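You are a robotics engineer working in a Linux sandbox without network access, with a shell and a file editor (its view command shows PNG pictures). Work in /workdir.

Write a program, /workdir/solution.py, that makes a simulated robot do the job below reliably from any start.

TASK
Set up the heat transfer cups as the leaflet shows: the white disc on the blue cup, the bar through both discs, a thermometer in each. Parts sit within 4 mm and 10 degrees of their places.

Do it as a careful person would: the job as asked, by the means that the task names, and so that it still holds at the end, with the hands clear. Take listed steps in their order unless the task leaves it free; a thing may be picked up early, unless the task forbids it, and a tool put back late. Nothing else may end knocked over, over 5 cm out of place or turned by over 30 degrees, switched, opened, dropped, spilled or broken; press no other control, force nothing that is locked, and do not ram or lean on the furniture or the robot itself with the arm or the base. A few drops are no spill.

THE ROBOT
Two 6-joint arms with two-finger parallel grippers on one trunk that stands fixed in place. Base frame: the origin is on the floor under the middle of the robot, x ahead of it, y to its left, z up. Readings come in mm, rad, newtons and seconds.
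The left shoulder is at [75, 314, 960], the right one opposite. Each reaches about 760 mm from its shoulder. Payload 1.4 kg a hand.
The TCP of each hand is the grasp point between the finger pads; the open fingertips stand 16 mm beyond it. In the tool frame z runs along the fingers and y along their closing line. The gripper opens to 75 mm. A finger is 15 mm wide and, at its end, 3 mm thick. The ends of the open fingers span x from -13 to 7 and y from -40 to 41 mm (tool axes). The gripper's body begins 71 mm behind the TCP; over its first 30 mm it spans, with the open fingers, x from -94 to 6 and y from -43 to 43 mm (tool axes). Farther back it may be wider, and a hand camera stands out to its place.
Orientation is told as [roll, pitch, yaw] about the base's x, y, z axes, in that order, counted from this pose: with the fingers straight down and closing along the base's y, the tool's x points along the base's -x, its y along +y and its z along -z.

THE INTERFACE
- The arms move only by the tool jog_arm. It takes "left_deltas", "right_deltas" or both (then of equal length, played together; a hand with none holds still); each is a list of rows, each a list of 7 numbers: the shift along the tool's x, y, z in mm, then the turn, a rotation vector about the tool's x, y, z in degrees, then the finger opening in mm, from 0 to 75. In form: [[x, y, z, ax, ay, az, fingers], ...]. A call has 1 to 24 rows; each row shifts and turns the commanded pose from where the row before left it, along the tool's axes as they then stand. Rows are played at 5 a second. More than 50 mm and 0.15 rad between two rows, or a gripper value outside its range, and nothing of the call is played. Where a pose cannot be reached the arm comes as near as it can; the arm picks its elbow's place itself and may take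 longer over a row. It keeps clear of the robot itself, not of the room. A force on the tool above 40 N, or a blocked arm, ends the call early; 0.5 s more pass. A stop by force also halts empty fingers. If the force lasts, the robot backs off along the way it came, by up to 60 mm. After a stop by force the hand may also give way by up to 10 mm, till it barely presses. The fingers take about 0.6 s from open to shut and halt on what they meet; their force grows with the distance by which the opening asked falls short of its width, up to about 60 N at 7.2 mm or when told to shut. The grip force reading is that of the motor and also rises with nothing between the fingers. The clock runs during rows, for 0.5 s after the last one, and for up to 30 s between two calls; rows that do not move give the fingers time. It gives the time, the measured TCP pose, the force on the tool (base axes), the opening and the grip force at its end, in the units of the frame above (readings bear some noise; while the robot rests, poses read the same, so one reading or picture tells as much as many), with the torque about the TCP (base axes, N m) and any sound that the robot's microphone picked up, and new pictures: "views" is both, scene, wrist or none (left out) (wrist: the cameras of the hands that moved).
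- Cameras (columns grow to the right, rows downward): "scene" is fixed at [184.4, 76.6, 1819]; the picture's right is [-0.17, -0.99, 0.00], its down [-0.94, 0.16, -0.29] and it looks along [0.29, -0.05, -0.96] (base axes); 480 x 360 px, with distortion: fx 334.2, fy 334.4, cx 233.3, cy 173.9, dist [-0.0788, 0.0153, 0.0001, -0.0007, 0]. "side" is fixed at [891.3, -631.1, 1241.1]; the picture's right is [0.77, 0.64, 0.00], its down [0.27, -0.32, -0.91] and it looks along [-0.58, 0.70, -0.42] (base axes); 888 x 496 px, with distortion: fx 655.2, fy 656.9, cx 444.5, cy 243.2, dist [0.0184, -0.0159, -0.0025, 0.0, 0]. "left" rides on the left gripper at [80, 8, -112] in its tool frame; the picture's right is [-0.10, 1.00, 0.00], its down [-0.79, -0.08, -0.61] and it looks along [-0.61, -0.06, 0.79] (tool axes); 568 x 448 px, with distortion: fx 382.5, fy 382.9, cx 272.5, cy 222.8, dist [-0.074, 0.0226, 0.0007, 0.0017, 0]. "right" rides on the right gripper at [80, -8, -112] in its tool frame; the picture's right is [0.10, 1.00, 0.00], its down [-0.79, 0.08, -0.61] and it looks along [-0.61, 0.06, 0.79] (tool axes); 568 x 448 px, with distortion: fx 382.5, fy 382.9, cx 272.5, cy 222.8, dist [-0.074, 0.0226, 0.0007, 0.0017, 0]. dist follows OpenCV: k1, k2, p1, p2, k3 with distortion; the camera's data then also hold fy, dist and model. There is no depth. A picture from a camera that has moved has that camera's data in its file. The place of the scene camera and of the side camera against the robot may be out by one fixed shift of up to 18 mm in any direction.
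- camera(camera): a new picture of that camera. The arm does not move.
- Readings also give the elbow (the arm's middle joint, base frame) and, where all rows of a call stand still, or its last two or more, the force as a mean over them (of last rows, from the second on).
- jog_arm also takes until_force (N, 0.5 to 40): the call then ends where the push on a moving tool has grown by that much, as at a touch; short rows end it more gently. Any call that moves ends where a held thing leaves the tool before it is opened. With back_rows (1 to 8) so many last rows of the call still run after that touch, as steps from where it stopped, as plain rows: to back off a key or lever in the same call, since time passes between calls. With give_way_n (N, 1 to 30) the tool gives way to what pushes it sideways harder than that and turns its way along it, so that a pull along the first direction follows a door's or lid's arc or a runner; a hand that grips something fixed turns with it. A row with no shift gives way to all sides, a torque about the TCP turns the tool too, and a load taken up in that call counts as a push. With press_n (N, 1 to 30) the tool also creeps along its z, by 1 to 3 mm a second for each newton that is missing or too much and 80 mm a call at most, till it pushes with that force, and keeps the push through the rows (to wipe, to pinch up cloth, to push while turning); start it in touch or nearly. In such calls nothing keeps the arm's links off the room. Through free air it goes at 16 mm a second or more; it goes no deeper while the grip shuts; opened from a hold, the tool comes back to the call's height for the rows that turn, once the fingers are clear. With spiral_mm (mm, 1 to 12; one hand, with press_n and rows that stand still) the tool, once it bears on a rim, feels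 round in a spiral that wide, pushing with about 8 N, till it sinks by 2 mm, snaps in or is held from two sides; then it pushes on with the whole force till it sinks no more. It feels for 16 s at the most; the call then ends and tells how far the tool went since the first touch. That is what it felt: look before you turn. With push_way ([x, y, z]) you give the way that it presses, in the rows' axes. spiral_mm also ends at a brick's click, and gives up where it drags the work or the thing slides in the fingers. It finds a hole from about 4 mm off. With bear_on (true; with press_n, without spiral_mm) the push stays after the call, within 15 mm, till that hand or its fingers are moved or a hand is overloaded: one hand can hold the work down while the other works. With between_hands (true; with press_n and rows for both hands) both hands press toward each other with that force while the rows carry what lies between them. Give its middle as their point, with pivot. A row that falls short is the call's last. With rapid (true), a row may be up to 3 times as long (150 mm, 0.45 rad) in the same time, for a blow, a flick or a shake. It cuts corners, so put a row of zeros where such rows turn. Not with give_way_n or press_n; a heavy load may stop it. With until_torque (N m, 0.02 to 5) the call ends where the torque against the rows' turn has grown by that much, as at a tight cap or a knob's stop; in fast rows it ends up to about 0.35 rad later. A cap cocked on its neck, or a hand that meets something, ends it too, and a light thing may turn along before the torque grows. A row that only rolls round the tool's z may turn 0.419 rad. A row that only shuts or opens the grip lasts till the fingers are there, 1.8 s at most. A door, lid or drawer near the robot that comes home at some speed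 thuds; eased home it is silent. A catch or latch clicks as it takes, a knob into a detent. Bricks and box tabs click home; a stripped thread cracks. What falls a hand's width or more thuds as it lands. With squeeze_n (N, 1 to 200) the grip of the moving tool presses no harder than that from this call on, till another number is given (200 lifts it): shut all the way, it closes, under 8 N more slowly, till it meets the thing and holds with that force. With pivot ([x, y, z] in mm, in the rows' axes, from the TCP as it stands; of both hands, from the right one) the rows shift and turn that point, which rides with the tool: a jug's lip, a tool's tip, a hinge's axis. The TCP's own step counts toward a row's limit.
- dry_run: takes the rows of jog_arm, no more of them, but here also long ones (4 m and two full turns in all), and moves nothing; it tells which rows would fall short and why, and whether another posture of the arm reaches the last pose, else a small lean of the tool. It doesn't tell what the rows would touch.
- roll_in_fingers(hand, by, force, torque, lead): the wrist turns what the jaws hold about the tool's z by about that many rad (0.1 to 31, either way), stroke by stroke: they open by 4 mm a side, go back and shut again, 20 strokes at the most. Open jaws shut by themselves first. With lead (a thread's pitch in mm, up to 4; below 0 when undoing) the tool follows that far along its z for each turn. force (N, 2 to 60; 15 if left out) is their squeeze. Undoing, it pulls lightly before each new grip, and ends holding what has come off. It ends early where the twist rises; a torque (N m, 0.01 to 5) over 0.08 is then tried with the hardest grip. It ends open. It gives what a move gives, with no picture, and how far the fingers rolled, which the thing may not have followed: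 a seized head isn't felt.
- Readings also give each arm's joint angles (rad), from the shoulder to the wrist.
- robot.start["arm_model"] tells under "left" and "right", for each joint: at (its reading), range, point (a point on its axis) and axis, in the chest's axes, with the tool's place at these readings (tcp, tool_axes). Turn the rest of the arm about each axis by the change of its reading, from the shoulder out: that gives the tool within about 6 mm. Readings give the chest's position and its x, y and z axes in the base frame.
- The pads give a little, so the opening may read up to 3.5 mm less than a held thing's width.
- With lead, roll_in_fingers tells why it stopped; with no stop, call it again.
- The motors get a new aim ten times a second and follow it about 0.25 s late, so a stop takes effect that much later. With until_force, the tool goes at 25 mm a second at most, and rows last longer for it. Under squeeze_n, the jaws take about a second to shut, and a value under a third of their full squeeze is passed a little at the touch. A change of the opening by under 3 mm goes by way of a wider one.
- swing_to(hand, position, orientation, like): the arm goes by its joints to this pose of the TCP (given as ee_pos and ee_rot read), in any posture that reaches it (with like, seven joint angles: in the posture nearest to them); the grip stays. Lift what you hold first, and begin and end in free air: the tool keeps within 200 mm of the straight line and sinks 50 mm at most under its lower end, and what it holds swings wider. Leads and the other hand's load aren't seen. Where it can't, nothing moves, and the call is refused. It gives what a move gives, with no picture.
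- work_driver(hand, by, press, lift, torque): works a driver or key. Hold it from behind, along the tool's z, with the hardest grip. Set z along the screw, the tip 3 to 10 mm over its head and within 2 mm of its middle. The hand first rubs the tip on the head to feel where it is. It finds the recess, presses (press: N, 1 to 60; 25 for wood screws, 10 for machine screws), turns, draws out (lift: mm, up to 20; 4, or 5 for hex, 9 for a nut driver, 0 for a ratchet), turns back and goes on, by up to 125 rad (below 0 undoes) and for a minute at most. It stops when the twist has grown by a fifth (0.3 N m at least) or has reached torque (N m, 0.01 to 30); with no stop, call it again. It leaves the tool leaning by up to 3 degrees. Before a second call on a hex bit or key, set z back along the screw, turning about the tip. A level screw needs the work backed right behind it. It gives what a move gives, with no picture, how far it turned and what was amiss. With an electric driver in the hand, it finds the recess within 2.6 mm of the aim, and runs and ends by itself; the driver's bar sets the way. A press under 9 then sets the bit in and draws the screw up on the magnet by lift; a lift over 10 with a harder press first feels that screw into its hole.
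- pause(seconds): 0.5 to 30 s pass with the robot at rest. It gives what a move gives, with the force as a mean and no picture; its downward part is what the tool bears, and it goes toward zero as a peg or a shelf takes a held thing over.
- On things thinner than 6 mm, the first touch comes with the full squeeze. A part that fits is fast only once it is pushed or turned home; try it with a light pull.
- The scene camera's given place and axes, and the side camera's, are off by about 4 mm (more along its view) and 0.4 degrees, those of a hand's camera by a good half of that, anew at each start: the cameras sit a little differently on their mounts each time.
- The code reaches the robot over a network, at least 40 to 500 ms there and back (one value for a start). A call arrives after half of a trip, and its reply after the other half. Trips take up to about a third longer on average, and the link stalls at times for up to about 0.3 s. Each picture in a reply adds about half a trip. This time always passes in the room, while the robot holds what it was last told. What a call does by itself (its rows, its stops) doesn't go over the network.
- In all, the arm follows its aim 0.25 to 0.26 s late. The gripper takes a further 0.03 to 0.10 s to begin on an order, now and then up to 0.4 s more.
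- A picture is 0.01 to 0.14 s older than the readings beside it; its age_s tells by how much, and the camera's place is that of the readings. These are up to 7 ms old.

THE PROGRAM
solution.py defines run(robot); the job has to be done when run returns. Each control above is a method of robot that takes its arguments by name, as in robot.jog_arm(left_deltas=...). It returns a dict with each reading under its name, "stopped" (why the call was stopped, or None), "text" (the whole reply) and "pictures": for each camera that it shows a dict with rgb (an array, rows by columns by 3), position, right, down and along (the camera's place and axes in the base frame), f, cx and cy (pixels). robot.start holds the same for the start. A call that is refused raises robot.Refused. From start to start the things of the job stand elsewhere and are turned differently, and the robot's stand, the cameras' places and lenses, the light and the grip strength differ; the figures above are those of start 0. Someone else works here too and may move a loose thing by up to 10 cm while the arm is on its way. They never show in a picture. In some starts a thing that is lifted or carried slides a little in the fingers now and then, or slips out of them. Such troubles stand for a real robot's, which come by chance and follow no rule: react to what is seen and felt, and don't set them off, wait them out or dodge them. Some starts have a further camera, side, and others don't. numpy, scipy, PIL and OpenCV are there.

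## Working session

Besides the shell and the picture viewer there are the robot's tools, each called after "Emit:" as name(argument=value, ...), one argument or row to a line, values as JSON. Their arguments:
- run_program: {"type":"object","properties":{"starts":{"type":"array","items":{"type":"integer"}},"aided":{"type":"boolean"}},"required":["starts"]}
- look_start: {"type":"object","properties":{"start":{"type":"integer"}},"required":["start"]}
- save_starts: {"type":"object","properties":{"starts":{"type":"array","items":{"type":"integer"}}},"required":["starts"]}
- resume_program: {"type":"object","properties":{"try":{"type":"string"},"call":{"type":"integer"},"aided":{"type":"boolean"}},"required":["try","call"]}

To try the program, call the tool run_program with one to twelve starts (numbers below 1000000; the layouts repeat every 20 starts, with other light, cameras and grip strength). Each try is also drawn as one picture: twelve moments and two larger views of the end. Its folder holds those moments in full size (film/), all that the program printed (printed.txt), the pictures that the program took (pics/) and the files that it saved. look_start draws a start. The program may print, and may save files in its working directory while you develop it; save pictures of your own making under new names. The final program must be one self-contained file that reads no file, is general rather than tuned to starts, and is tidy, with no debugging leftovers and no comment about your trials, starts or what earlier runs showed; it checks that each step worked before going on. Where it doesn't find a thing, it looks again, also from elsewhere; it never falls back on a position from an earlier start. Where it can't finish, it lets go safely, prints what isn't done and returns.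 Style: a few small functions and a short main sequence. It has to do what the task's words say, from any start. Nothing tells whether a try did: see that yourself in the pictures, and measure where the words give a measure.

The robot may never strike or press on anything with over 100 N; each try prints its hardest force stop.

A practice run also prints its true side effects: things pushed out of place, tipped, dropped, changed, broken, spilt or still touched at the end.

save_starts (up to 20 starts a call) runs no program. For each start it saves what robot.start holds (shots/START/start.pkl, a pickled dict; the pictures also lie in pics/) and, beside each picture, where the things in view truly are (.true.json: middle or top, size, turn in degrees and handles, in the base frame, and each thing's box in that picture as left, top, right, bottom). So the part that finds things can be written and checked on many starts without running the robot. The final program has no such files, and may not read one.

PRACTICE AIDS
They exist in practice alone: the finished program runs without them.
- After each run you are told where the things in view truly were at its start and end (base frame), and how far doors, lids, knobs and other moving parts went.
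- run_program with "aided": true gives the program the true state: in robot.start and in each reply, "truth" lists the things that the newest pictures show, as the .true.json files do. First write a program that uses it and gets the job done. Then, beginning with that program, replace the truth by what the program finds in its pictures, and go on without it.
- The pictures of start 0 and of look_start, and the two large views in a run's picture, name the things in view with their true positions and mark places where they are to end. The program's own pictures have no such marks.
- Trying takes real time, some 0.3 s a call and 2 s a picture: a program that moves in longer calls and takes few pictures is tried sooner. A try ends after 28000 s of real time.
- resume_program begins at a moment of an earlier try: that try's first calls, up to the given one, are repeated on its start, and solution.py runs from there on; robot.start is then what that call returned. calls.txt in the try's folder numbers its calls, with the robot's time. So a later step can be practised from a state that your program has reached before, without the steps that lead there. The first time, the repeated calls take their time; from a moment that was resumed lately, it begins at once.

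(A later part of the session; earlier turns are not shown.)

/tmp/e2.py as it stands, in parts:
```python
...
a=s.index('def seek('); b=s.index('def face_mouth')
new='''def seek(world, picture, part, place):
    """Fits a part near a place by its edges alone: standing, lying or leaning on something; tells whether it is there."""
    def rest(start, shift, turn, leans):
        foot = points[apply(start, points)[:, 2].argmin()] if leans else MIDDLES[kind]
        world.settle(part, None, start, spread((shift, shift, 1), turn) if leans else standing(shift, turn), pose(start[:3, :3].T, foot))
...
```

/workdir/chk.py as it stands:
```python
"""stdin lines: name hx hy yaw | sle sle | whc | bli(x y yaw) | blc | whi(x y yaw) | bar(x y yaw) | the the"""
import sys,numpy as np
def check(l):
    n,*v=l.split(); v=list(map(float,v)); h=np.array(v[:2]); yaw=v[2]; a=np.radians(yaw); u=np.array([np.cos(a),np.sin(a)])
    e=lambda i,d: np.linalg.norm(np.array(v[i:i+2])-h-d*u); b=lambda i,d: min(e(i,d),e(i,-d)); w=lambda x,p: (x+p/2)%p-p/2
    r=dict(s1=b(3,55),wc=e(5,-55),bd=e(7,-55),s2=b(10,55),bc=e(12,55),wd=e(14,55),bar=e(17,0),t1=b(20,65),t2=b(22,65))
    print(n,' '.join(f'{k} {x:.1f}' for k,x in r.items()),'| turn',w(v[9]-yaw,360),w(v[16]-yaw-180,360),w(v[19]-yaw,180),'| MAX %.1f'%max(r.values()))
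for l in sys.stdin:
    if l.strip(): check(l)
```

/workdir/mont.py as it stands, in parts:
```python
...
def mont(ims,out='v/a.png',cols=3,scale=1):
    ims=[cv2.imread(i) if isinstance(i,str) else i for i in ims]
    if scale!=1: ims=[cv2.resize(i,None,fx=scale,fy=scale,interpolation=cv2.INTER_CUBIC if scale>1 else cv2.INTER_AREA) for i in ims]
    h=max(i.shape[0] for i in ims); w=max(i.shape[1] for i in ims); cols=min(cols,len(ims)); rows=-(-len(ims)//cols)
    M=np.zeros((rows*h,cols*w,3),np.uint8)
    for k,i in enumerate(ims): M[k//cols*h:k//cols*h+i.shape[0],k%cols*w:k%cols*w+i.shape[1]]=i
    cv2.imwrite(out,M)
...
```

Emit:
run_program(
  starts=[108,109,110,111,112,113,114,115,116,117,118,119],
)

```text
start 108: the program ran to its end; ended at 2975 s after 1030 calls; force stops 0; side effects: none; picture: runs/020_start108/film.png
truly, at the start (base frame, mm): weighted cup holder middle [485.0, 343.0, 752.0], turned -90.0 degrees; small sleeve middle [231.0, 246.0, 770.0], turned 114.0 degrees; small white cup middle [498.0, 77.0, 777.0], turned -46.0 degrees; small black disc middle [308.0, 123.0, 749.0], turned 178.0 degrees; small sleeve middle [369.0, 309.0, 770.0], turned -18.0 degrees; small blue cup middle [574.0, -129.0, 777.0], turned -88.0 degrees; small white disc middle [590.0, -395.0, 749.0], turned -130.0 degrees; small wrapped bar middle [483.0, -76.0, 812.0], turned -75.0 degrees; short thermometer middle [554.0, -297.0, 848.0], turned -74.0 degrees; short thermometer middle [615.0, -276.0, 848.0], turned -74.0 degrees; green and blue rung middle [245.0, -590.0, 753.0], turned -176.0 degrees; thumb nut middle [385.0, -590.0, 749.0], turned -90.0 degrees; green and blue rung middle [245.0, -665.0, 753.0], turned -4.0 degrees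; red and yellow rung middle [400.0, -665.0, 753.0], turned 3.0 degrees; red and yellow rung middle [245.0, -740.0, 753.0], turned 6.0 degrees; bar stand middle [483.0, -76.0, 755.0], turned -75.0 degrees
truly, at the end (base frame, mm): weighted cup holder middle [485.0, 343.0, 752.0], turned -90.0 degrees; small sleeve middle [510.0, 384.0, 793.0], turned -130.0 degrees; small white cup middle [521.0, 375.0, 793.0], turned -143.0 degrees; small black disc middle [568.0, 343.0, 773.0], turned -112.0 degrees; small sleeve middle [484.0, 289.0, 789.0], turned 55.0 degrees; small blue cup middle [494.0, 279.0, 789.0], turned 45.0 degrees; small white disc middle [548.0, 232.0, 770.0], turned 67.0 degrees; small wrapped bar middle [561.0, 286.0, 770.0], turned -114.0 degrees; short thermometer middle [591.0, 344.0, 767.0], turned -148.0 degrees; short thermometer middle [491.0, 296.0, 821.0], turned -43.0 degrees; green and blue rung middle [245.0, -590.0, 753.0], turned -176.0 degrees; green and blue rung middle [245.0, -665.0, 753.0], turned -4.0 degrees; loupe middle [290.0, 670.0, 751.0], turned -70.0 degrees; red and yellow rung middle [245.0, -740.0, 753.0], turned 6.0 degrees; thumb nut middle [385.0, -590.0, 749.0], turned -90.0 degrees; red and yellow rung middle [400.0, -665.0, 753.0], turned 3.0 degrees
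Not finished: the holder is nowhere to be seen. Not in place: thermometer.

start 109: the program ran to its end; ended at 1091 s after 464 calls; force stops 0; side effects: none; picture: runs/020_start109/film.png
truly, at the start (base frame, mm): weighted cup holder middle [463.0, 60.0, 752.0], turned 137.0 degrees; small sleeve middle [661.0, 233.0, 770.0], turned 178.0 degrees; small white cup middle [484.0, 367.0, 777.0], turned 111.0 degrees; small black disc middle [638.0, 340.0, 749.0], turned -127.0 degrees; small sleeve middle [502.0, 232.0, 770.0], turned -36.0 degrees; small blue cup middle [681.0, 82.0, 777.0], turned -1.0 degrees; small white disc middle [507.0, -111.0, 749.0], turned -117.0 degrees; small wrapped bar middle [640.0, -49.0, 812.0], turned -73.0 degrees; short thermometer middle [493.0, -300.0, 848.0], turned -68.0 degrees; short thermometer middle [552.0, -273.0, 848.0], turned -68.0 degrees; green and blue rung middle [395.0, -540.0, 753.0], turned -176.0 degrees; green and blue rung middle [395.0, -615.0, 753.0], turned -4.0 degrees; red and yellow rung middle [395.0, -690.0, 753.0], turned 6.0 degrees; thumb nut middle [535.0, -540.0, 749.0], turned -90.0 degrees; drilled block middle [521.0, -285.0, 762.0], turned -68.0 degrees; loupe middle [440.0, 720.0, 751.0], turned -70.0 degrees
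truly, at the end (base frame, mm): weighted cup holder middle [463.0, 60.0, 752.0], turned 137.0 degrees; small sleeve middle [503.0, 22.0, 780.0], turned 156.0 degrees; small white cup middle [503.0, 21.0, 793.0], turned 74.0 degrees; small black disc middle [503.0, 21.0, 833.0], turned 140.0 degrees; small sleeve middle [421.0, 97.0, 780.0], turned -62.0 degrees; small blue cup middle [421.0, 97.0, 793.0], turned -39.0 degrees; small white disc middle [421.0, 97.0, 833.0], turned -45.0 degrees; small wrapped bar middle [462.0, 59.0, 824.0], turned -43.0 degrees; short thermometer middle [509.0, 15.0, 860.0], turned -37.0 degrees; short thermometer middle [413.0, 103.0, 860.0], turned -21.0 degrees; green and blue rung middle [395.0, -615.0, 753.0], turned -4.0 degrees; green and blue rung middle [395.0, -540.0, 753.0], turned -176.0 degrees; red and yellow rung middle [395.0, -690.0, 753.0], turned 6.0 degrees; loupe middle [440.0, 720.0, 751.0], turned -70.0 degrees

start 110: the program ran to its end; ended at 1400 s after 522 calls; force stops 0; side effects: none; picture: runs/020_start110/film.png
truly, at the start (base frame, mm): weighted cup holder middle [484.0, 12.0, 752.0], turned -24.0 degrees; small sleeve middle [346.0, -143.0, 770.0], turned -14.0 degrees; small white cup middle [547.0, 183.0, 777.0], turned 7.0 degrees; small black disc middle [725.0, 191.0, 749.0], turned -113.0 degrees; small sleeve middle [418.0, 242.0, 770.0], turned 76.0 degrees; small blue cup middle [534.0, -554.0, 777.0], turned 7.0 degrees; small white disc middle [391.0, -306.0, 749.0], turned -1.0 degrees; small wrapped bar middle [535.0, -168.0, 812.0], turned -105.0 degrees; short thermometer middle [540.0, -399.0, 848.0], turned -100.0 degrees; short thermometer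 middle [603.0, -407.0, 848.0], turned -100.0 degrees; loupe middle [340.0, 570.0, 751.0], turned -70.0 degrees; green and blue rung middle [295.0, -690.0, 753.0], turned -176.0 degrees; stopwatch middle [454.0, 574.0, 748.0], turned -105.0 degrees; thumb nut middle [435.0, -690.0, 749.0], turned -90.0 degrees; green and blue rung middle [295.0, -765.0, 753.0], turned -4.0 degrees; drilled block middle [571.0, -401.0, 762.0], turned -100.0 degrees
truly, at the end (base frame, mm): weighted cup holder middle [484.0, 12.0, 752.0], turned -24.0 degrees; small sleeve middle [533.0, -10.0, 780.0], turned -50.0 degrees; small white cup middle [432.0, 34.0, 793.0], turned -28.0 degrees; small black disc middle [432.0, 35.0, 833.0], turned -24.0 degrees; small sleeve middle [432.0, 34.0, 780.0], turned 44.0 degrees; small blue cup middle [532.0, -10.0, 793.0], turned 40.0 degrees; small white disc middle [532.0, -9.0, 833.0], turned 157.0 degrees; small wrapped bar middle [482.0, 12.0, 824.0], turned 156.0 degrees; short thermometer middle [540.0, -14.0, 860.0], turned -70.0 degrees; short thermometer middle [422.0, 39.0, 860.0], turned -43.0 degrees; green and blue rung middle [295.0, -690.0, 753.0], turned -176.0 degrees; loupe middle [340.0, 570.0, 751.0], turned -70.0 degrees; green and blue rung middle [295.0, -765.0, 753.0], turned -4.0 degrees; red and yellow rung middle [295.0, -840.0, 753.0], turned 6.0 degrees; thumb nut middle [435.0, -690.0, 749.0], turned -90.0 degrees

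start 111: the program ran to its end; ended at 1374 s after 481 calls; force stops 0; side effects: none; picture: runs/020_start111/film.png
truly, at the start (base frame, mm): weighted cup holder middle [433.0, 61.0, 752.0], turned 90.0 degrees; small sleeve middle [442.0, 254.0, 770.0], turned 10.0 degrees; small white cup middle [575.0, 217.0, 777.0], turned -174.0 degrees; small black disc middle [575.0, 329.0, 749.0], turned 74.0 degrees; small sleeve middle [361.0, 483.0, 770.0], turned 32.0 degrees; small blue cup middle [351.0, -121.0, 777.0], turned 3.0 degrees; small white disc middle [381.0, -229.0, 749.0], turned -86.0 degrees; small wrapped bar middle [564.0, -112.0, 812.0], turned -79.0 degrees; short thermometer middle [498.0, -276.0, 848.0], turned -111.0 degrees; short thermometer middle [559.0, -297.0, 848.0], turned -111.0 degrees; green and blue rung middle [295.0, -540.0, 753.0], turned -176.0 degrees; green and blue rung middle [295.0, -615.0, 753.0], turned -4.0 degrees; thumb nut middle [435.0, -540.0, 749.0], turned -90.0 degrees; red and yellow rung middle [450.0, -615.0, 753.0], turned 3.0 degrees; loupe middle [340.0, 720.0, 751.0], turned -70.0 degrees; red and yellow rung middle [295.0, -690.0, 753.0], turned 6.0 degrees
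truly, at the end (base frame, mm): weighted cup holder middle [433.0, 61.0, 752.0], turned 90.0 degrees; small sleeve middle [433.0, 6.0, 780.0], turned -30.0 degrees; small white cup middle [432.0, 5.0, 793.0], turned 150.0 degrees; small black disc middle [433.0, 5.0, 833.0], turned 89.0 degrees; small sleeve middle [432.0, 115.0, 780.0], turned 8.0 degrees; small blue cup middle [432.0, 115.0, 793.0], turned 30.0 degrees; small white disc middle [433.0, 115.0, 833.0], turned -90.0 degrees; small wrapped bar middle [432.0, 59.0, 824.0], turned -90.0 degrees; short thermometer middle [433.0, 124.0, 860.0], turned -57.0 degrees; short thermometer middle [433.0, -5.0, 860.0], turned -70.0 degrees; green and blue rung middle [295.0, -615.0, 753.0], turned -4.0 degrees; green and blue rung middle [295.0, -540.0, 753.0], turned -176.0 degrees; red and yellow rung middle [295.0, -690.0, 753.0], turned 6.0 degrees; loupe middle [340.0, 720.0, 751.0], turned -70.0 degrees; thumb nut middle [435.0, -540.0, 749.0], turned -90.0 degrees; red and yellow rung middle [450.0, -615.0, 753.0], turned 3.0 degrees

start 112: the program ran to its end; ended at 1133 s after 478 calls; force stops 0; side effects: none; picture: runs/020_start112/film.png
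truly, at the start (base frame, mm): weighted cup holder middle [387.0, 42.0, 752.0], turned 85.0 degrees; small sleeve middle [328.0, 318.0, 770.0], turned 38.0 degrees; small white cup middle [507.0, 111.0, 777.0], turned 47.0 degrees; small black disc middle [478.0, 297.0, 749.0], turned -65.0 degrees; small sleeve middle [597.0, 399.0, 770.0], turned 61.0 degrees; small blue cup middle [604.0, -119.0, 777.0], turned -176.0 degrees; small white disc middle [295.0, -182.0, 749.0], turned 174.0 degrees; small wrapped bar middle [505.0, -121.0, 812.0], turned -91.0 degrees; short thermometer middle [481.0, -272.0, 848.0], turned -81.0 degrees; short thermometer middle [544.0, -260.0, 848.0], turned -81.0 degrees; green and blue rung middle [245.0, -540.0, 753.0], turned -176.0 degrees; thumb nut middle [385.0, -540.0, 749.0], turned -90.0 degrees; green and blue rung middle [245.0, -615.0, 753.0], turned -4.0 degrees; red and yellow rung middle [400.0, -615.0, 753.0], turned 3.0 degrees; red and yellow rung middle [245.0, -690.0, 753.0], turned 6.0 degrees; red and yellow rung middle [400.0, -690.0, 753.0], turned 174.0 degrees
truly, at the end (base frame, mm): weighted cup holder middle [387.0, 42.0, 752.0], turned 85.0 degrees; small sleeve middle [382.0, -14.0, 780.0], turned 82.0 degrees; small white cup middle [381.0, -14.0, 793.0], turned 0.0 degrees; small black disc middle [381.0, -14.0, 833.0], turned 87.0 degrees; small sleeve middle [391.0, 96.0, 780.0], turned 17.0 degrees; small blue cup middle [390.0, 96.0, 793.0], turned -162.0 degrees; small white disc middle [391.0, 96.0, 833.0], turned -95.0 degrees; small wrapped bar middle [386.0, 40.0, 824.0], turned -95.0 degrees; short thermometer middle [391.0, 105.0, 860.0], turned -29.0 degrees; short thermometer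 middle [379.0, -24.0, 860.0], turned -39.0 degrees; green and blue rung middle [245.0, -615.0, 753.0], turned -4.0 degrees; green and blue rung middle [245.0, -540.0, 753.0], turned -176.0 degrees; red and yellow rung middle [245.0, -690.0, 753.0], turned 6.0 degrees; loupe middle [290.0, 720.0, 751.0], turned -70.0 degrees; thumb nut middle [385.0, -540.0, 749.0], turned -90.0 degrees; red and yellow rung middle [400.0, -615.0, 753.0], turned 3.0 degrees

start 113: the program ran to its end; ended at 1652 s after 672 calls; force stops 0; side effects: none; picture: runs/020_start113/film.png
truly, at the start (base frame, mm): weighted cup holder middle [518.0, 82.0, 752.0], turned -95.0 degrees; small sleeve middle [496.0, 264.0, 770.0], turned 7.0 degrees; small white cup middle [626.0, 95.0, 777.0], turned 55.0 degrees; small black disc middle [571.0, 363.0, 749.0], turned 20.0 degrees; small sleeve middle [364.0, 314.0, 770.0], turned -179.0 degrees; small blue cup middle [390.0, -228.0, 777.0], turned 47.0 degrees; small white disc middle [365.0, 129.0, 749.0], turned 167.0 degrees; small wrapped bar middle [500.0, -126.0, 812.0], turned -99.0 degrees; short thermometer middle [503.0, -278.0, 848.0], turned -122.0 degrees; short thermometer middle [559.0, -309.0, 848.0], turned -122.0 degrees; green and blue rung middle [295.0, -540.0, 753.0], turned -176.0 degrees; thumb nut middle [435.0, -540.0, 749.0], turned -90.0 degrees; green and blue rung middle [295.0, -615.0, 753.0], turned -4.0 degrees; red and yellow rung middle [450.0, -615.0, 753.0], turned 3.0 degrees; red and yellow rung middle [295.0, -690.0, 753.0], turned 6.0 degrees; drilled block middle [531.0, -291.0, 762.0], turned -122.0 degrees
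truly, at the end (base frame, mm): weighted cup holder middle [518.0, 82.0, 752.0], turned -95.0 degrees; small sleeve middle [513.0, 27.0, 780.0], turned -33.0 degrees; small white cup middle [524.0, 137.0, 793.0], turned 59.0 degrees; small black disc middle [524.0, 136.0, 833.0], turned -96.0 degrees; small sleeve middle [524.0, 136.0, 780.0], turned 160.0 degrees; small blue cup middle [513.0, 26.0, 793.0], turned 25.0 degrees; small white disc middle [513.0, 27.0, 833.0], turned 85.0 degrees; small wrapped bar middle [519.0, 81.0, 824.0], turned -96.0 degrees; short thermometer middle [525.0, 146.0, 860.0], turned -115.0 degrees; short thermometer middle [513.0, 15.0, 860.0], turned -88.0 degrees; green and blue rung middle [295.0, -615.0, 753.0], turned -4.0 degrees; green and blue rung middle [295.0, -540.0, 753.0], turned -176.0 degrees; red and yellow rung middle [295.0, -690.0, 753.0], turned 6.0 degrees; loupe middle [340.0, 720.0, 751.0], turned -70.0 degrees; thumb nut middle [435.0, -540.0, 749.0], turned -90.0 degrees; red and yellow rung middle [450.0, -615.0, 753.0], turned 3.0 degrees

start 114: the program ran to its end; ended at 1193 s after 473 calls; force stops 0; side effects: none; picture: runs/020_start114/film.png
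truly, at the start (base frame, mm): weighted cup holder middle [392.0, 119.0, 752.0], turned 22.0 degrees; small sleeve middle [642.0, 372.0, 770.0], turned 149.0 degrees; small white cup middle [434.0, 367.0, 777.0], turned 166.0 degrees; small black disc middle [500.0, 491.0, 749.0], turned 176.0 degrees; small sleeve middle [302.0, 368.0, 770.0], turned 171.0 degrees; small blue cup middle [396.0, -202.0, 777.0], turned 102.0 degrees; small white disc middle [323.0, -56.0, 749.0], turned 29.0 degrees; small wrapped bar middle [518.0, -68.0, 812.0], turned -107.0 degrees; short thermometer middle [485.0, -236.0, 848.0], turned -120.0 degrees; short thermometer middle [542.0, -265.0, 848.0], turned -120.0 degrees; green and blue rung middle [245.0, -490.0, 753.0], turned -176.0 degrees; thumb nut middle [385.0, -490.0, 749.0], turned -90.0 degrees; green and blue rung middle [245.0, -565.0, 753.0], turned -4.0 degrees; red and yellow rung middle [400.0, -565.0, 753.0], turned 3.0 degrees; red and yellow rung middle [245.0, -640.0, 753.0], turned 6.0 degrees; drilled block middle [513.0, -248.0, 762.0], turned -120.0 degrees
truly, at the end (base frame, mm): weighted cup holder middle [392.0, 118.0, 752.0], turned 22.0 degrees; small sleeve middle [442.0, 138.0, 780.0], turned 134.0 degrees; small white cup middle [340.0, 97.0, 793.0], turned 135.0 degrees; small black disc middle [339.0, 97.0, 833.0], turned 19.0 degrees; small sleeve middle [340.0, 98.0, 780.0], turned 115.0 degrees; small blue cup middle [442.0, 138.0, 793.0], turned -149.0 degrees; small white disc middle [442.0, 137.0, 833.0], turned -158.0 degrees; small wrapped bar middle [390.0, 117.0, 824.0], turned -158.0 degrees; short thermometer middle [450.0, 141.0, 860.0], turned -70.0 degrees; short thermometer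 middle [329.0, 94.0, 860.0], turned -65.0 degrees; green and blue rung middle [245.0, -565.0, 753.0], turned -4.0 degrees; red and yellow rung middle [245.0, -640.0, 753.0], turned 6.0 degrees; green and blue rung middle [245.0, -490.0, 753.0], turned -176.0 degrees; loupe middle [290.0, 770.0, 751.0], turned -70.0 degrees; red and yellow rung middle [400.0, -565.0, 753.0], turned 3.0 degrees; thumb nut middle [385.0, -490.0, 749.0], turned -90.0 degrees

start 115: the program ran to its end; ended at 1272 s after 510 calls; force stops 0; side effects: none; picture: runs/020_start115/film.png
truly, at the start (base frame, mm): weighted cup holder middle [515.0, 154.0, 752.0], turned 124.0 degrees; small sleeve middle [271.0, 221.0, 770.0], turned 28.0 degrees; small white cup middle [465.0, 410.0, 777.0], turned -82.0 degrees; small black disc middle [608.0, 458.0, 749.0], turned -167.0 degrees; small sleeve middle [282.0, 440.0, 770.0], turned -129.0 degrees; small blue cup middle [356.0, -345.0, 777.0], turned -163.0 degrees; small white disc middle [326.0, -246.0, 749.0], turned 113.0 degrees; small wrapped bar middle [485.0, -108.0, 812.0], turned -95.0 degrees; short thermometer middle [546.0, -230.0, 848.0], turned -124.0 degrees; short thermometer middle [600.0, -264.0, 848.0], turned -124.0 degrees; green and blue rung middle [245.0, -490.0, 753.0], turned -176.0 degrees; thumb nut middle [385.0, -490.0, 749.0], turned -90.0 degrees; green and blue rung middle [245.0, -565.0, 753.0], turned -4.0 degrees; red and yellow rung middle [400.0, -565.0, 753.0], turned 3.0 degrees; red and yellow rung middle [245.0, -640.0, 753.0], turned 6.0 degrees; red and yellow rung middle [400.0, -640.0, 753.0], turned 174.0 degrees
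truly, at the end (base frame, mm): weighted cup holder middle [515.0, 154.0, 752.0], turned 124.0 degrees; small sleeve middle [545.0, 109.0, 780.0], turned 120.0 degrees; small white cup middle [544.0, 109.0, 793.0], turned 147.0 degrees; small black disc middle [544.0, 109.0, 833.0], turned 129.0 degrees; small sleeve middle [483.0, 199.0, 780.0], turned -78.0 degrees; small blue cup middle [482.0, 199.0, 793.0], turned -33.0 degrees; small white disc middle [481.0, 198.0, 833.0], turned -56.0 degrees; small wrapped bar middle [512.0, 153.0, 824.0], turned -56.0 degrees; short thermometer middle [474.0, 207.0, 860.0], turned -105.0 degrees; short thermometer middle [550.0, 101.0, 860.0], turned -90.0 degrees; green and blue rung middle [245.0, -565.0, 753.0], turned -4.0 degrees; red and yellow rung middle [245.0, -640.0, 753.0], turned 6.0 degrees; green and blue rung middle [245.0, -490.0, 753.0], turned -176.0 degrees; loupe middle [290.0, 770.0, 751.0], turned -70.0 degrees; red and yellow rung middle [400.0, -565.0, 753.0], turned 3.0 degrees; thumb nut middle [385.0, -490.0, 749.0], turned -90.0 degrees

start 116: the program ran to its end; ended at 1300 s after 446 calls; force stops 0; side effects: none; picture: runs/020_start116/film.png
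truly, at the start (base frame, mm): weighted cup holder middle [333.0, -21.0, 752.0], turned -176.0 degrees; small sleeve middle [386.0, -167.0, 770.0], turned 172.0 degrees; small white cup middle [484.0, 138.0, 777.0], turned 131.0 degrees; small black disc middle [611.0, 263.0, 749.0], turned 90.0 degrees; small sleeve middle [451.0, 245.0, 770.0], turned -90.0 degrees; small blue cup middle [337.0, -270.0, 777.0], turned -135.0 degrees; small white disc middle [555.0, -60.0, 749.0], turned 141.0 degrees; small wrapped bar middle [529.0, -267.0, 812.0], turned -98.0 degrees; short thermometer middle [518.0, -441.0, 848.0], turned -103.0 degrees; short thermometer middle [581.0, -453.0, 848.0], turned -103.0 degrees; green and blue rung middle [295.0, -740.0, 753.0], turned -176.0 degrees; drilled block middle [549.0, -445.0, 762.0], turned -103.0 degrees; thumb nut middle [435.0, -740.0, 749.0], turned -90.0 degrees; green and blue rung middle [295.0, -815.0, 753.0], turned -4.0 degrees; bar stand middle [529.0, -267.0, 755.0], turned -98.0 degrees
truly, at the end (base frame, mm): weighted cup holder middle [333.0, -21.0, 752.0], turned -176.0 degrees; small sleeve middle [278.0, -25.0, 780.0], turned -147.0 degrees; small white cup middle [387.0, -19.0, 793.0], turned 87.0 degrees; small black disc middle [386.0, -20.0, 833.0], turned -180.0 degrees; small sleeve middle [388.0, -18.0, 780.0], turned 177.0 degrees; small blue cup middle [277.0, -25.0, 793.0], turned -141.0 degrees; small white disc middle [277.0, -25.0, 833.0], turned 5.0 degrees; small wrapped bar middle [331.0, -22.0, 824.0], turned 3.0 degrees; short thermometer middle [396.0, -20.0, 860.0], turned -65.0 degrees; short thermometer middle [266.0, -27.0, 860.0], turned -28.0 degrees; green and blue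 rung middle [295.0, -740.0, 753.0], turned -176.0 degrees; loupe middle [340.0, 520.0, 751.0], turned -70.0 degrees; green and blue rung middle [295.0, -815.0, 753.0], turned -4.0 degrees

start 117: the program ran to its end; ended at 1260 s after 504 calls; force stops 0; side effects: none; picture: runs/020_start117/film.png
truly, at the start (base frame, mm): weighted cup holder middle [350.0, 44.0, 752.0], turned -15.0 degrees; small sleeve middle [407.0, 327.0, 770.0], turned 64.0 degrees; small white cup middle [514.0, 356.0, 777.0], turned 0.0 degrees; small black disc middle [486.0, 541.0, 749.0], turned 143.0 degrees; small sleeve middle [447.0, 440.0, 770.0], turned 11.0 degrees; small blue cup middle [557.0, 239.0, 777.0], turned -29.0 degrees; small white disc middle [623.0, -83.0, 749.0], turned -131.0 degrees; small wrapped bar middle [548.0, 57.0, 812.0], turned -78.0 degrees; short thermometer middle [592.0, -213.0, 848.0], turned -75.0 degrees; short thermometer middle [653.0, -195.0, 848.0], turned -75.0 degrees; bar stand middle [548.0, 57.0, 755.0], turned -78.0 degrees
truly, at the end (base frame, mm): weighted cup holder middle [350.0, 44.0, 752.0], turned -15.0 degrees; small sleeve middle [296.0, 58.0, 780.0], turned 22.0 degrees; small white cup middle [295.0, 58.0, 793.0], turned -45.0 degrees; small black disc middle [296.0, 58.0, 833.0], turned -13.0 degrees; small sleeve middle [402.0, 29.0, 780.0], turned 30.0 degrees; small blue cup middle [403.0, 29.0, 793.0], turned -71.0 degrees; small white disc middle [403.0, 29.0, 833.0], turned 168.0 degrees; small wrapped bar middle [349.0, 44.0, 824.0], turned -15.0 degrees; short thermometer middle [412.0, 26.0, 860.0], turned -38.0 degrees; short thermometer middle [285.0, 59.0, 860.0], turned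 -25.0 degrees; green and blue rung middle [245.0, -565.0, 753.0], turned -4.0 degrees; red and yellow rung middle [245.0, -640.0, 753.0], turned 6.0 degrees; green and blue rung middle [245.0, -490.0, 753.0], turned -176.0 degrees; loupe middle [290.0, 770.0, 751.0], turned -70.0 degrees; red and yellow rung middle [400.0, -565.0, 753.0], turned 3.0 degrees; thumb nut middle [385.0, -490.0, 749.0], turned -90.0 degrees

start 118: the program ran to its end; ended at 1310 s after 459 calls; force stops 0; side effects: none; picture: runs/020_start118/film.png
truly, at the start (base frame, mm): weighted cup holder middle [372.0, 40.0, 752.0], turned -109.0 degrees; small sleeve middle [534.0, 194.0, 770.0], turned -177.0 degrees; small white cup middle [375.0, 219.0, 777.0], turned -141.0 degrees; small black disc middle [539.0, 445.0, 749.0], turned -106.0 degrees; small sleeve middle [244.0, 250.0, 770.0], turned 71.0 degrees; small blue cup middle [354.0, -152.0, 777.0], turned 95.0 degrees; small white disc middle [520.0, 33.0, 749.0], turned 178.0 degrees; small wrapped bar middle [548.0, -147.0, 812.0], turned -81.0 degrees; short thermometer middle [505.0, -302.0, 848.0], turned -113.0 degrees; short thermometer middle [565.0, -325.0, 848.0], turned -113.0 degrees; green and blue rung middle [245.0, -590.0, 753.0], turned -176.0 degrees; thumb nut middle [385.0, -590.0, 749.0], turned -90.0 degrees; green and blue rung middle [245.0, -665.0, 753.0], turned -4.0 degrees; red and yellow rung middle [400.0, -665.0, 753.0], turned 3.0 degrees; drilled block middle [535.0, -311.0, 762.0], turned -113.0 degrees; red and yellow rung middle [245.0, -740.0, 753.0], turned 6.0 degrees
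truly, at the end (base frame, mm): weighted cup holder middle [372.0, 40.0, 752.0], turned -109.0 degrees; small sleeve middle [389.0, 91.0, 780.0], turned 158.0 degrees; small white cup middle [389.0, 91.0, 793.0], turned -170.0 degrees; small black disc middle [388.0, 91.0, 833.0], turned -109.0 degrees; small sleeve middle [354.0, -13.0, 780.0], turned 3.0 degrees; small blue cup middle [354.0, -13.0, 793.0], turned 142.0 degrees; small white disc middle [353.0, -13.0, 833.0], turned 73.0 degrees; small wrapped bar middle [370.0, 40.0, 824.0], turned -109.0 degrees; short thermometer middle [392.0, 100.0, 860.0], turned -59.0 degrees; short thermometer middle [349.0, -23.0, 860.0], turned -66.0 degrees; green and blue rung middle [245.0, -590.0, 753.0], turned -176.0 degrees; green and blue rung middle [245.0, -665.0, 753.0], turned -4.0 degrees; loupe middle [290.0, 670.0, 751.0], turned -70.0 degrees; red and yellow rung middle [245.0, -740.0, 753.0], turned 6.0 degrees; thumb nut middle [385.0, -590.0, 749.0], turned -90.0 degrees; stopwatch middle [404.0, 674.0, 748.0], turned -105.0 degrees

start 119: the program ran to its end; ended at 1021 s after 433 calls; force stops 0; side effects: none; picture: runs/020_start119/film.png
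truly, at the start (base frame, mm): weighted cup holder middle [421.0, -4.0, 752.0], turned 20.0 degrees; small sleeve middle [443.0, 441.0, 770.0], turned 44.0 degrees; small white cup middle [635.0, 252.0, 777.0], turned 69.0 degrees; small black disc middle [545.0, 331.0, 749.0], turned 124.0 degrees; small sleeve middle [530.0, 180.0, 770.0], turned 47.0 degrees; small blue cup middle [603.0, -55.0, 777.0], turned 0.0 degrees; small white disc middle [318.0, -208.0, 749.0], turned 153.0 degrees; small wrapped bar middle [483.0, -183.0, 812.0], turned -55.0 degrees; short thermometer middle [549.0, -329.0, 848.0], turned -120.0 degrees; short thermometer middle [606.0, -358.0, 848.0], turned -120.0 degrees; green and blue rung middle [345.0, -590.0, 753.0], turned -176.0 degrees; green and blue rung middle [345.0, -665.0, 753.0], turned -4.0 degrees; loupe middle [390.0, 670.0, 751.0], turned -70.0 degrees; thumb nut middle [485.0, -590.0, 749.0], turned -90.0 degrees; red and yellow rung middle [345.0, -740.0, 753.0], turned 6.0 degrees; red and yellow rung middle [500.0, -665.0, 753.0], turned 3.0 degrees
truly, at the end (base frame, mm): weighted cup holder middle [421.0, -4.0, 752.0], turned 20.0 degrees; small sleeve middle [471.0, 15.0, 780.0], turned 7.0 degrees; small white cup middle [367.0, -23.0, 793.0], turned 27.0 degrees; small black disc middle [367.0, -23.0, 833.0], turned 21.0 degrees; small sleeve middle [368.0, -23.0, 780.0], turned 1.0 degrees; small blue cup middle [471.0, 15.0, 793.0], turned 28.0 degrees; small white disc middle [471.0, 15.0, 833.0], turned -159.0 degrees; small wrapped bar middle [419.0, -4.0, 824.0], turned 20.0 degrees; short thermometer middle [479.0, 19.0, 860.0], turned -80.0 degrees; short thermometer middle [357.0, -27.0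, 860.0], turned -69.0 degrees; green and blue rung middle [345.0, -590.0, 753.0], turned -176.0 degrees; green and blue rung middle [345.0, -665.0, 753.0], turned -4.0 degrees; loupe middle [390.0, 670.0, 751.0], turned -70.0 degrees; red and yellow rung middle [345.0, -740.0, 753.0], turned 6.0 degrees
```

```bash
cd /workdir && python chk.py <<'E'
109 463 60 137 503 22 503 21 503 21 140 421 97 421 97 421 97 -45 462 59 -43 509 15 413 103
110 484 12 -24 533 -10 432 34 432 35 -24 432 34 532 -10 532 -9 157 482 12 156 540 -14 422 39
111 433 61 90 433 6 432 5 433 5 89 432 115 432 115 433 115 -90 432 59 -90 433 124 433 -5
112 387 42 85 382 -14 381 -14 381 -14 87 391 96 390 96 391 96 -95 386 40 -95 391 105 379 -24
113 518 82 -95 513 27 524 137 524 136 -96 524 136 513 26 513 27 85 519 81 -96 525 146 513 15
114 392 118 22 442 138 340 97 339 97 19 340 98 442 138 442 137 -158 390 117 -158 450 141 329 94
115 515 154 124 545 109 544 109 544 109 129 483 199 482 199 481 198 -56 512 153 -56 474 207 550 101
116 333 -21 -176 278 -25 387 -19 386 -20 -180 388 -18 277 -25 277 -25 5 331 -22 3 396 -20 266 -27
117 350 44 -15 296 58 295 58 296 58 -13 402 29 403 29 403 29 168 349 44 -15 412 26 285 59
118 372 40 -109 389 91 389 91 388 91 -109 354 -13 354 -13 353 -13 73 370 40 -109 392 100 349 -23
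119 421 -4 20 471 15 367 -23 367 -23 21 368 -23 471 15 471 15 -159 419 -4 20 479 19 357 -27
E
ls runs/020_start108 runs/020_start108/film; ls runs/020_start108/pics | wc -l; cat runs/020_start108/printed.txt
```

```text
109 s1 0.5 wc 1.5 bd 1.5 s2 1.8 bc 1.8 wd 1.8 bar 1.4 t1 1.7 t2 2.8 | turn 3.0 -2.0 0.0 | MAX 2.8
110 s1 1.3 wc 1.8 bd 1.9 s2 1.8 bc 2.3 wd 2.6 bar 2.0 t1 3.4 t2 2.7 | turn 0.0 1.0 0.0 | MAX 3.4
111 s1 0.0 wc 1.4 bd 1.0 s2 1.4 bc 1.4 wd 1.0 bar 2.2 t1 2.0 t2 1.0 | turn -1.0 0.0 0.0 | MAX 2.2
112 s1 1.2 wc 1.7 bd 1.7 s2 1.1 bc 2.0 wd 1.1 bar 2.2 t1 2.4 t2 2.6 | turn 2.0 0.0 0.0 | MAX 2.6
113 s1 0.3 wc 1.2 bd 1.4 s2 1.4 bc 1.2 wd 0.3 bar 1.4 t1 1.5 t2 2.3 | turn -1.0 0.0 -1.0 | MAX 2.3
114 s1 1.2 wc 1.1 bd 2.0 s2 1.2 bc 1.2 wd 1.9 bar 2.2 t1 2.6 t2 2.8 | turn -3.0 0.0 0.0 | MAX 2.8
115 s1 1.0 wc 1.9 bd 1.9 s2 1.4 bc 2.3 wd 3.6 bar 3.2 t1 4.7 t2 1.6 | turn 5.0 0.0 0.0 | MAX 4.7
116 s1 0.2 wc 2.0 bd 3.4 s2 0.8 bc 1.1 wd 1.1 bar 2.2 t1 4.0 t2 2.6 | turn -4.0 1.0 -1.0 | MAX 4.0
117 s1 0.9 wc 1.9 bd 0.9 s2 1.4 bc 0.8 wd 0.8 bar 1.0 t1 1.4 t2 2.9 | turn 2.0 3.0 0.0 | MAX 2.9
118 s1 1.4 wc 1.4 bd 2.2 s2 1.0 bc 1.0 wd 1.5 bar 2.0 t1 1.9 t2 2.4 | turn 0.0 2.0 0.0 | MAX 2.4
119 s1 1.7 wc 2.3 bd 2.3 s2 1.3 bc 1.7 wd 1.7 bar 2.0 t1 3.2 t2 3.0 | turn 1.0 1.0 0.0 | MAX 3.2
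runs/020_start108:
calls.txt
film
film.png
pics
printed.txt
solution.py

runs/020_start108/film:
00_0s.png
01_80s.png
02_180s.png
03_288s.png
04_559s.png
05_861s.png
06_1189s.png
07_1645s.png
08_2253s.png
09_2505s.png
10_2806s.png
11_2975s.png
528
Not finished: the holder is nowhere to be seen. Not in place: thermometer.
```

View /workdir/runs/020_start108/film.png

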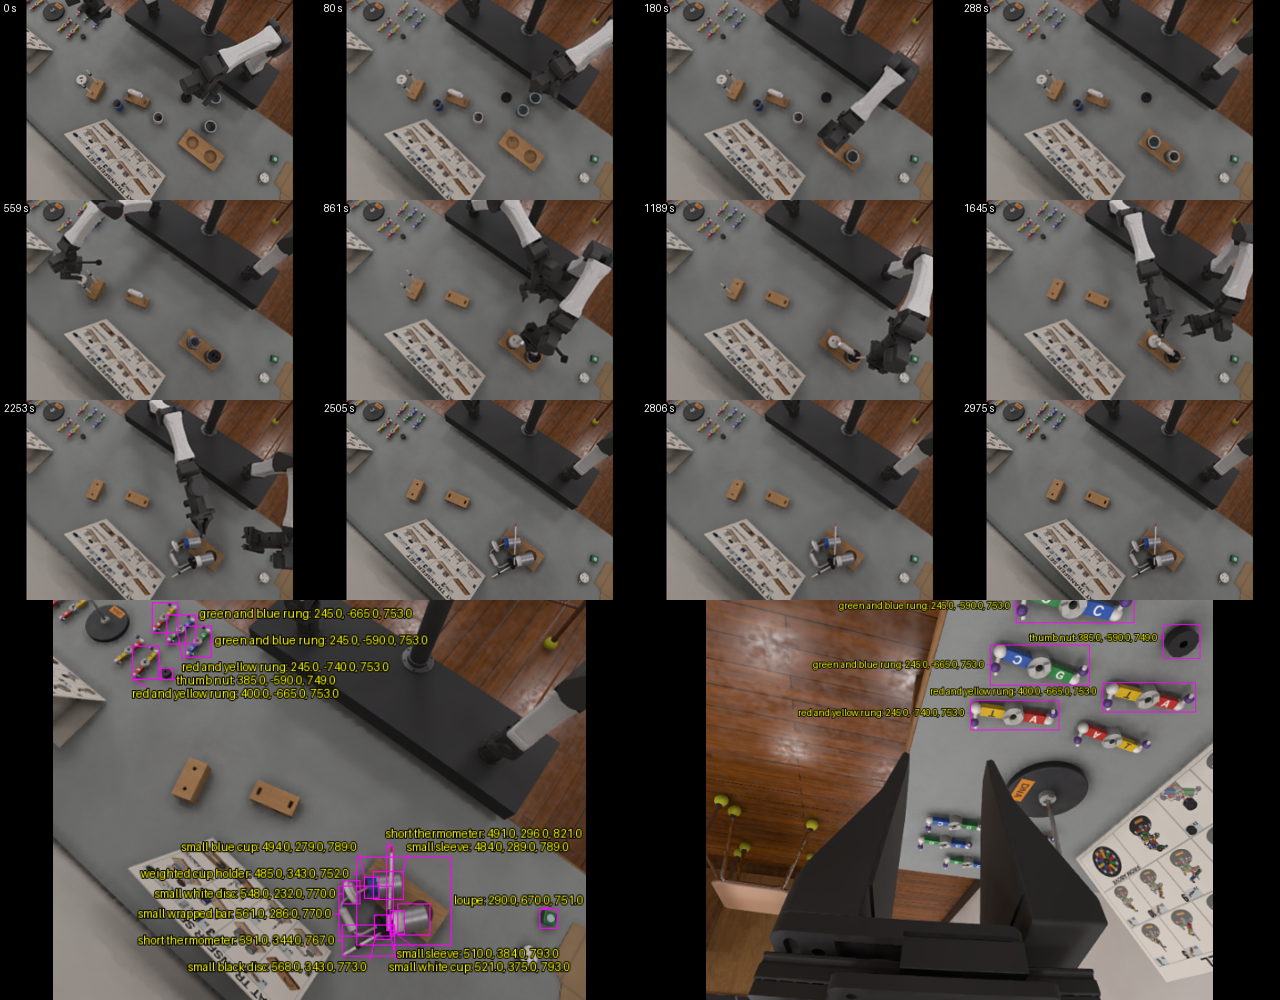

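```bash
cd /workdir/runs/020_start108 && ls pics | grep png | tr '\n' ' '; cat pics/$(ls pics | grep json | tail -1) | head -c 600; echo; awk 'NR>1{d=$2-p; if(d>12) print $0,d} {p=$2}' calls.txt | tail -60 | tr '\n' ';'
```

```text
000_left.png 000_right.png 000_scene.png 000_side.png 006_scene.png 010_left.png 019_right.png 025_scene.png 029_left.png 034_left.png 042_left.png 046_left.png 051_left.png 054_left.png 065_left.png 069_left.png 074_left.png 081_left.png 085_left.png 090_left.png 092_left.png 1002_left.png 1007_right.png 1012_left.png 1015_right.png 1017_scene.png 1020_left.png 1025_right.png 1030_left.png 1032_left.png 1035_left.png 103_left.png 1040_right.png 1045_left.png 1050_right.png 1054_left.png 1058_right.png 1060_scene.png 1063_left.png 1068_right.png 106_left.png 1073_left.png 1075_left.png 1078_left.png 1083_right.png 1088_left.png 1093_right.png 1097_left.png 109_left.png 1101_right.png 117_left.png 120_left.png 124_left.png 126_left.png 133_left.png 141_left.png 147_right.png 151_right.png 153_right.png 160_right.png 163_right.png 176_left.png 180_left.png 189_left.png 193_left.png 197_left.png 199_left.png 207_left.png 214_left.png 217_left.png 221_left.png 227_left.png 231_left.png 235_left.png 240_right.png 242_left.png 243_right.png 245_left.png 246_right.png 256_left.png 257_right.png 262_right.png 267_right.png 275_right.png 279_right.png 291_left.png 294_left.png 300_left.png 302_left.png 307_left.png 311_right.png 314_left.png 315_right.png 323_left.png 324_right.png 328_right.png 336_left.png 338_left.png 346_left.png 350_left.png 354_left.png 358_right.png 360_right.png 368_left.png 369_right.png 376_left.png 377_right.png 380_left.png 381_right.png 391_left.png 392_right.png 402_left.png 403_right.png 408_right.png 413_right.png 421_right.png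 424_right.png 428_right.png 432_left.png 435_left.png 438_left.png 440_left.png 447_left.png 448_right.png 453_left.png 460_left.png 461_right.png 464_left.png 495_left.png 496_right.png 502_left.png 506_left.png 513_left.png 515_left.png 519_left.png 524_right.png 526_right.png 528_right.png 530_right.png 533_left.png 534_right.png 536_right.png 538_right.png 545_left.png 546_right.png 549_right.png 551_right.png 561_left.png 562_right.png 570_left.png 571_right.png 576_right.png 581_right.png 583_right.png 589_right.png 592_right.png 596_right.png 599_left.png 602_left.png 606_left.png 609_left.png 615_left.png 616_right.png 620_left.png 623_left.png 628_left.png 629_right.png 633_left.png 637_left.png 651_right.png 654_left.png 657_left.png 661_left.png 668_left.png 669_right.png 672_left.png 675_left.png 682_left.png 683_right.png 686_left.png 689_left.png 693_left.png 694_right.png 697_left.png 700_left.png 705_right.png 709_right.png 712_left.png 715_left.png 719_left.png 722_left.png 729_left.png 730_right.png 734_left.png 737_left.png 743_left.png 744_right.png 746_left.png 750_left.png 758_right.png 762_right.png 766_left.png 768_left.png 771_left.png 773_left.png 780_left.png 781_right.png 783_left.png 786_left.png 791_left.png 792_right.png 794_left.png 796_left.png 803_left.png 804_right.png 807_left.png 809_left.png 810_right.png 827_right.png 832_right.png 837_right.png 843_right.png 846_right.png 850_right.png 853_left.png 856_left.png 859_left.png 862_left.png 870_left.png 871_right.png 874_left.png 877_left.png 884_left.png 885_right.png 888_left.png 891_left.png 895_left.png 896_right.png 899_left.png 903_left.png 905_left.png 906_right.png 920_left.png 921_right.png 925_right.png 927_right.png 931_scene.png 934_left.png 939_right.png 944_left.png 946_left.png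 949_left.png 954_right.png 959_left.png 964_right.png 969_left.png 972_right.png 974_scene.png 977_left.png 982_right.png 987_left.png 989_left.png 992_left.png 997_right.png {"position": [67.4, -536.5, 1063.9], "right": [-0.6578, 0.751, -0.0568], "down": [0.4557, 0.457, 0.7638], "along": [0.5996, 0.4766, -0.643], "f": 382.5, "cx": 272.5, "cy": 222.8, "fy": 382.9, "dist": [-0.074, 0.0226, 0.0007, 0.0017, 0], "model": "radial", "age_s": 0.071}
```

```bash
cd /workdir && cat mont.py; P=runs/020_start108/pics; python mont.py 4 0.55 $P/596_right.png $P/602_left.png $P/609_left.png $P/615_left.png $P/616_right.png $P/628_left.png $P/629_right.png $P/633_left.png $P/637_left.png $P/651_right.png $P/661_left.png $P/668_left.png $P/669_right.png $P/682_left.png $P/683_right.png $P/693_left.png
```

```text
import sys,cv2,numpy as np
def mont(ims,out='v/a.png',cols=3,scale=1):
    ims=[cv2.imread(i) if isinstance(i,str) else i for i in ims]
    if scale!=1: ims=[cv2.resize(i,None,fx=scale,fy=scale,interpolation=cv2.INTER_CUBIC if scale>1 else cv2.INTER_AREA) for i in ims]
    h=max(i.shape[0] for i in ims); w=max(i.shape[1] for i in ims); cols=min(cols,len(ims)); rows=-(-len(ims)//cols)
    M=np.zeros((rows*h,cols*w,3),np.uint8)
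    for k,i in enumerate(ims): M[k//cols*h:k//cols*h+i.shape[0],k%cols*w:k%cols*w+i.shape[1]]=i
    cv2.imwrite(out,M)
if __name__=='__main__': mont(sys.argv[3:],cols=int(sys.argv[1]),scale=float(sys.argv[2]))
```

View /workdir/v/a.png

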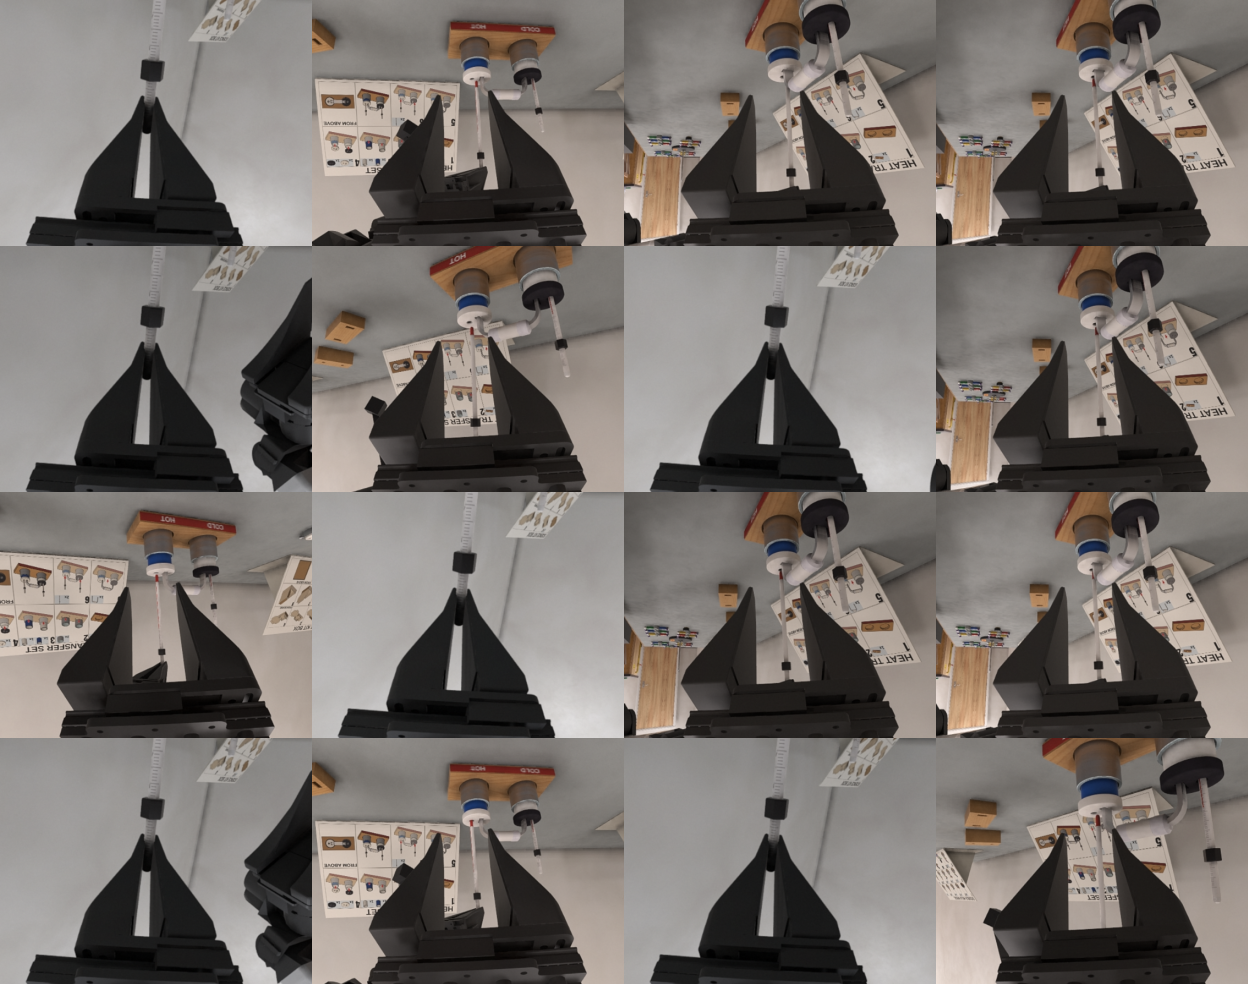

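```bash
cd /workdir && cat > /tmp/z.py <<'E'
import sys,cv2,json,numpy as np
sys.path.insert(0,'/workdir')
from mont import mont
P='/workdir/runs/020_start108/pics/'
ims=[]
for n in map(int,sys.argv[1:]):
    im=cv2.imread(P+f'{n}_left.png'); b=im.astype(int); m=(b[...,0]>1.6*b[...,2]+10)&(b[...,0]>50); m[200:]=0
    m=cv2.morphologyEx(m.astype(np.uint8),cv2.MORPH_OPEN,np.ones((3,3))); y,x=np.nonzero(m)
    cx,cy=(int(np.median(x)),int(np.median(y))+45) if len(x) else (284,100)
    c=cv2.getRectSubPix(im,(110,130),(cx,cy))[::-1,::-1]; c=cv2.resize(c,None,fx=2.3,fy=2.3,interpolation=cv2.INTER_CUBIC)
    cv2.putText(c,str(n),(5,20),0,.7,(0,255,255),2); ims.append(c)
mont(ims,out='/workdir/v/a.png',cols=5)
E
python /tmp/z.py 599 602 606 609 615 620 623 628 633 637 654 657 661 668 672 675 682 686 689 693
```

```text
(no output)
```

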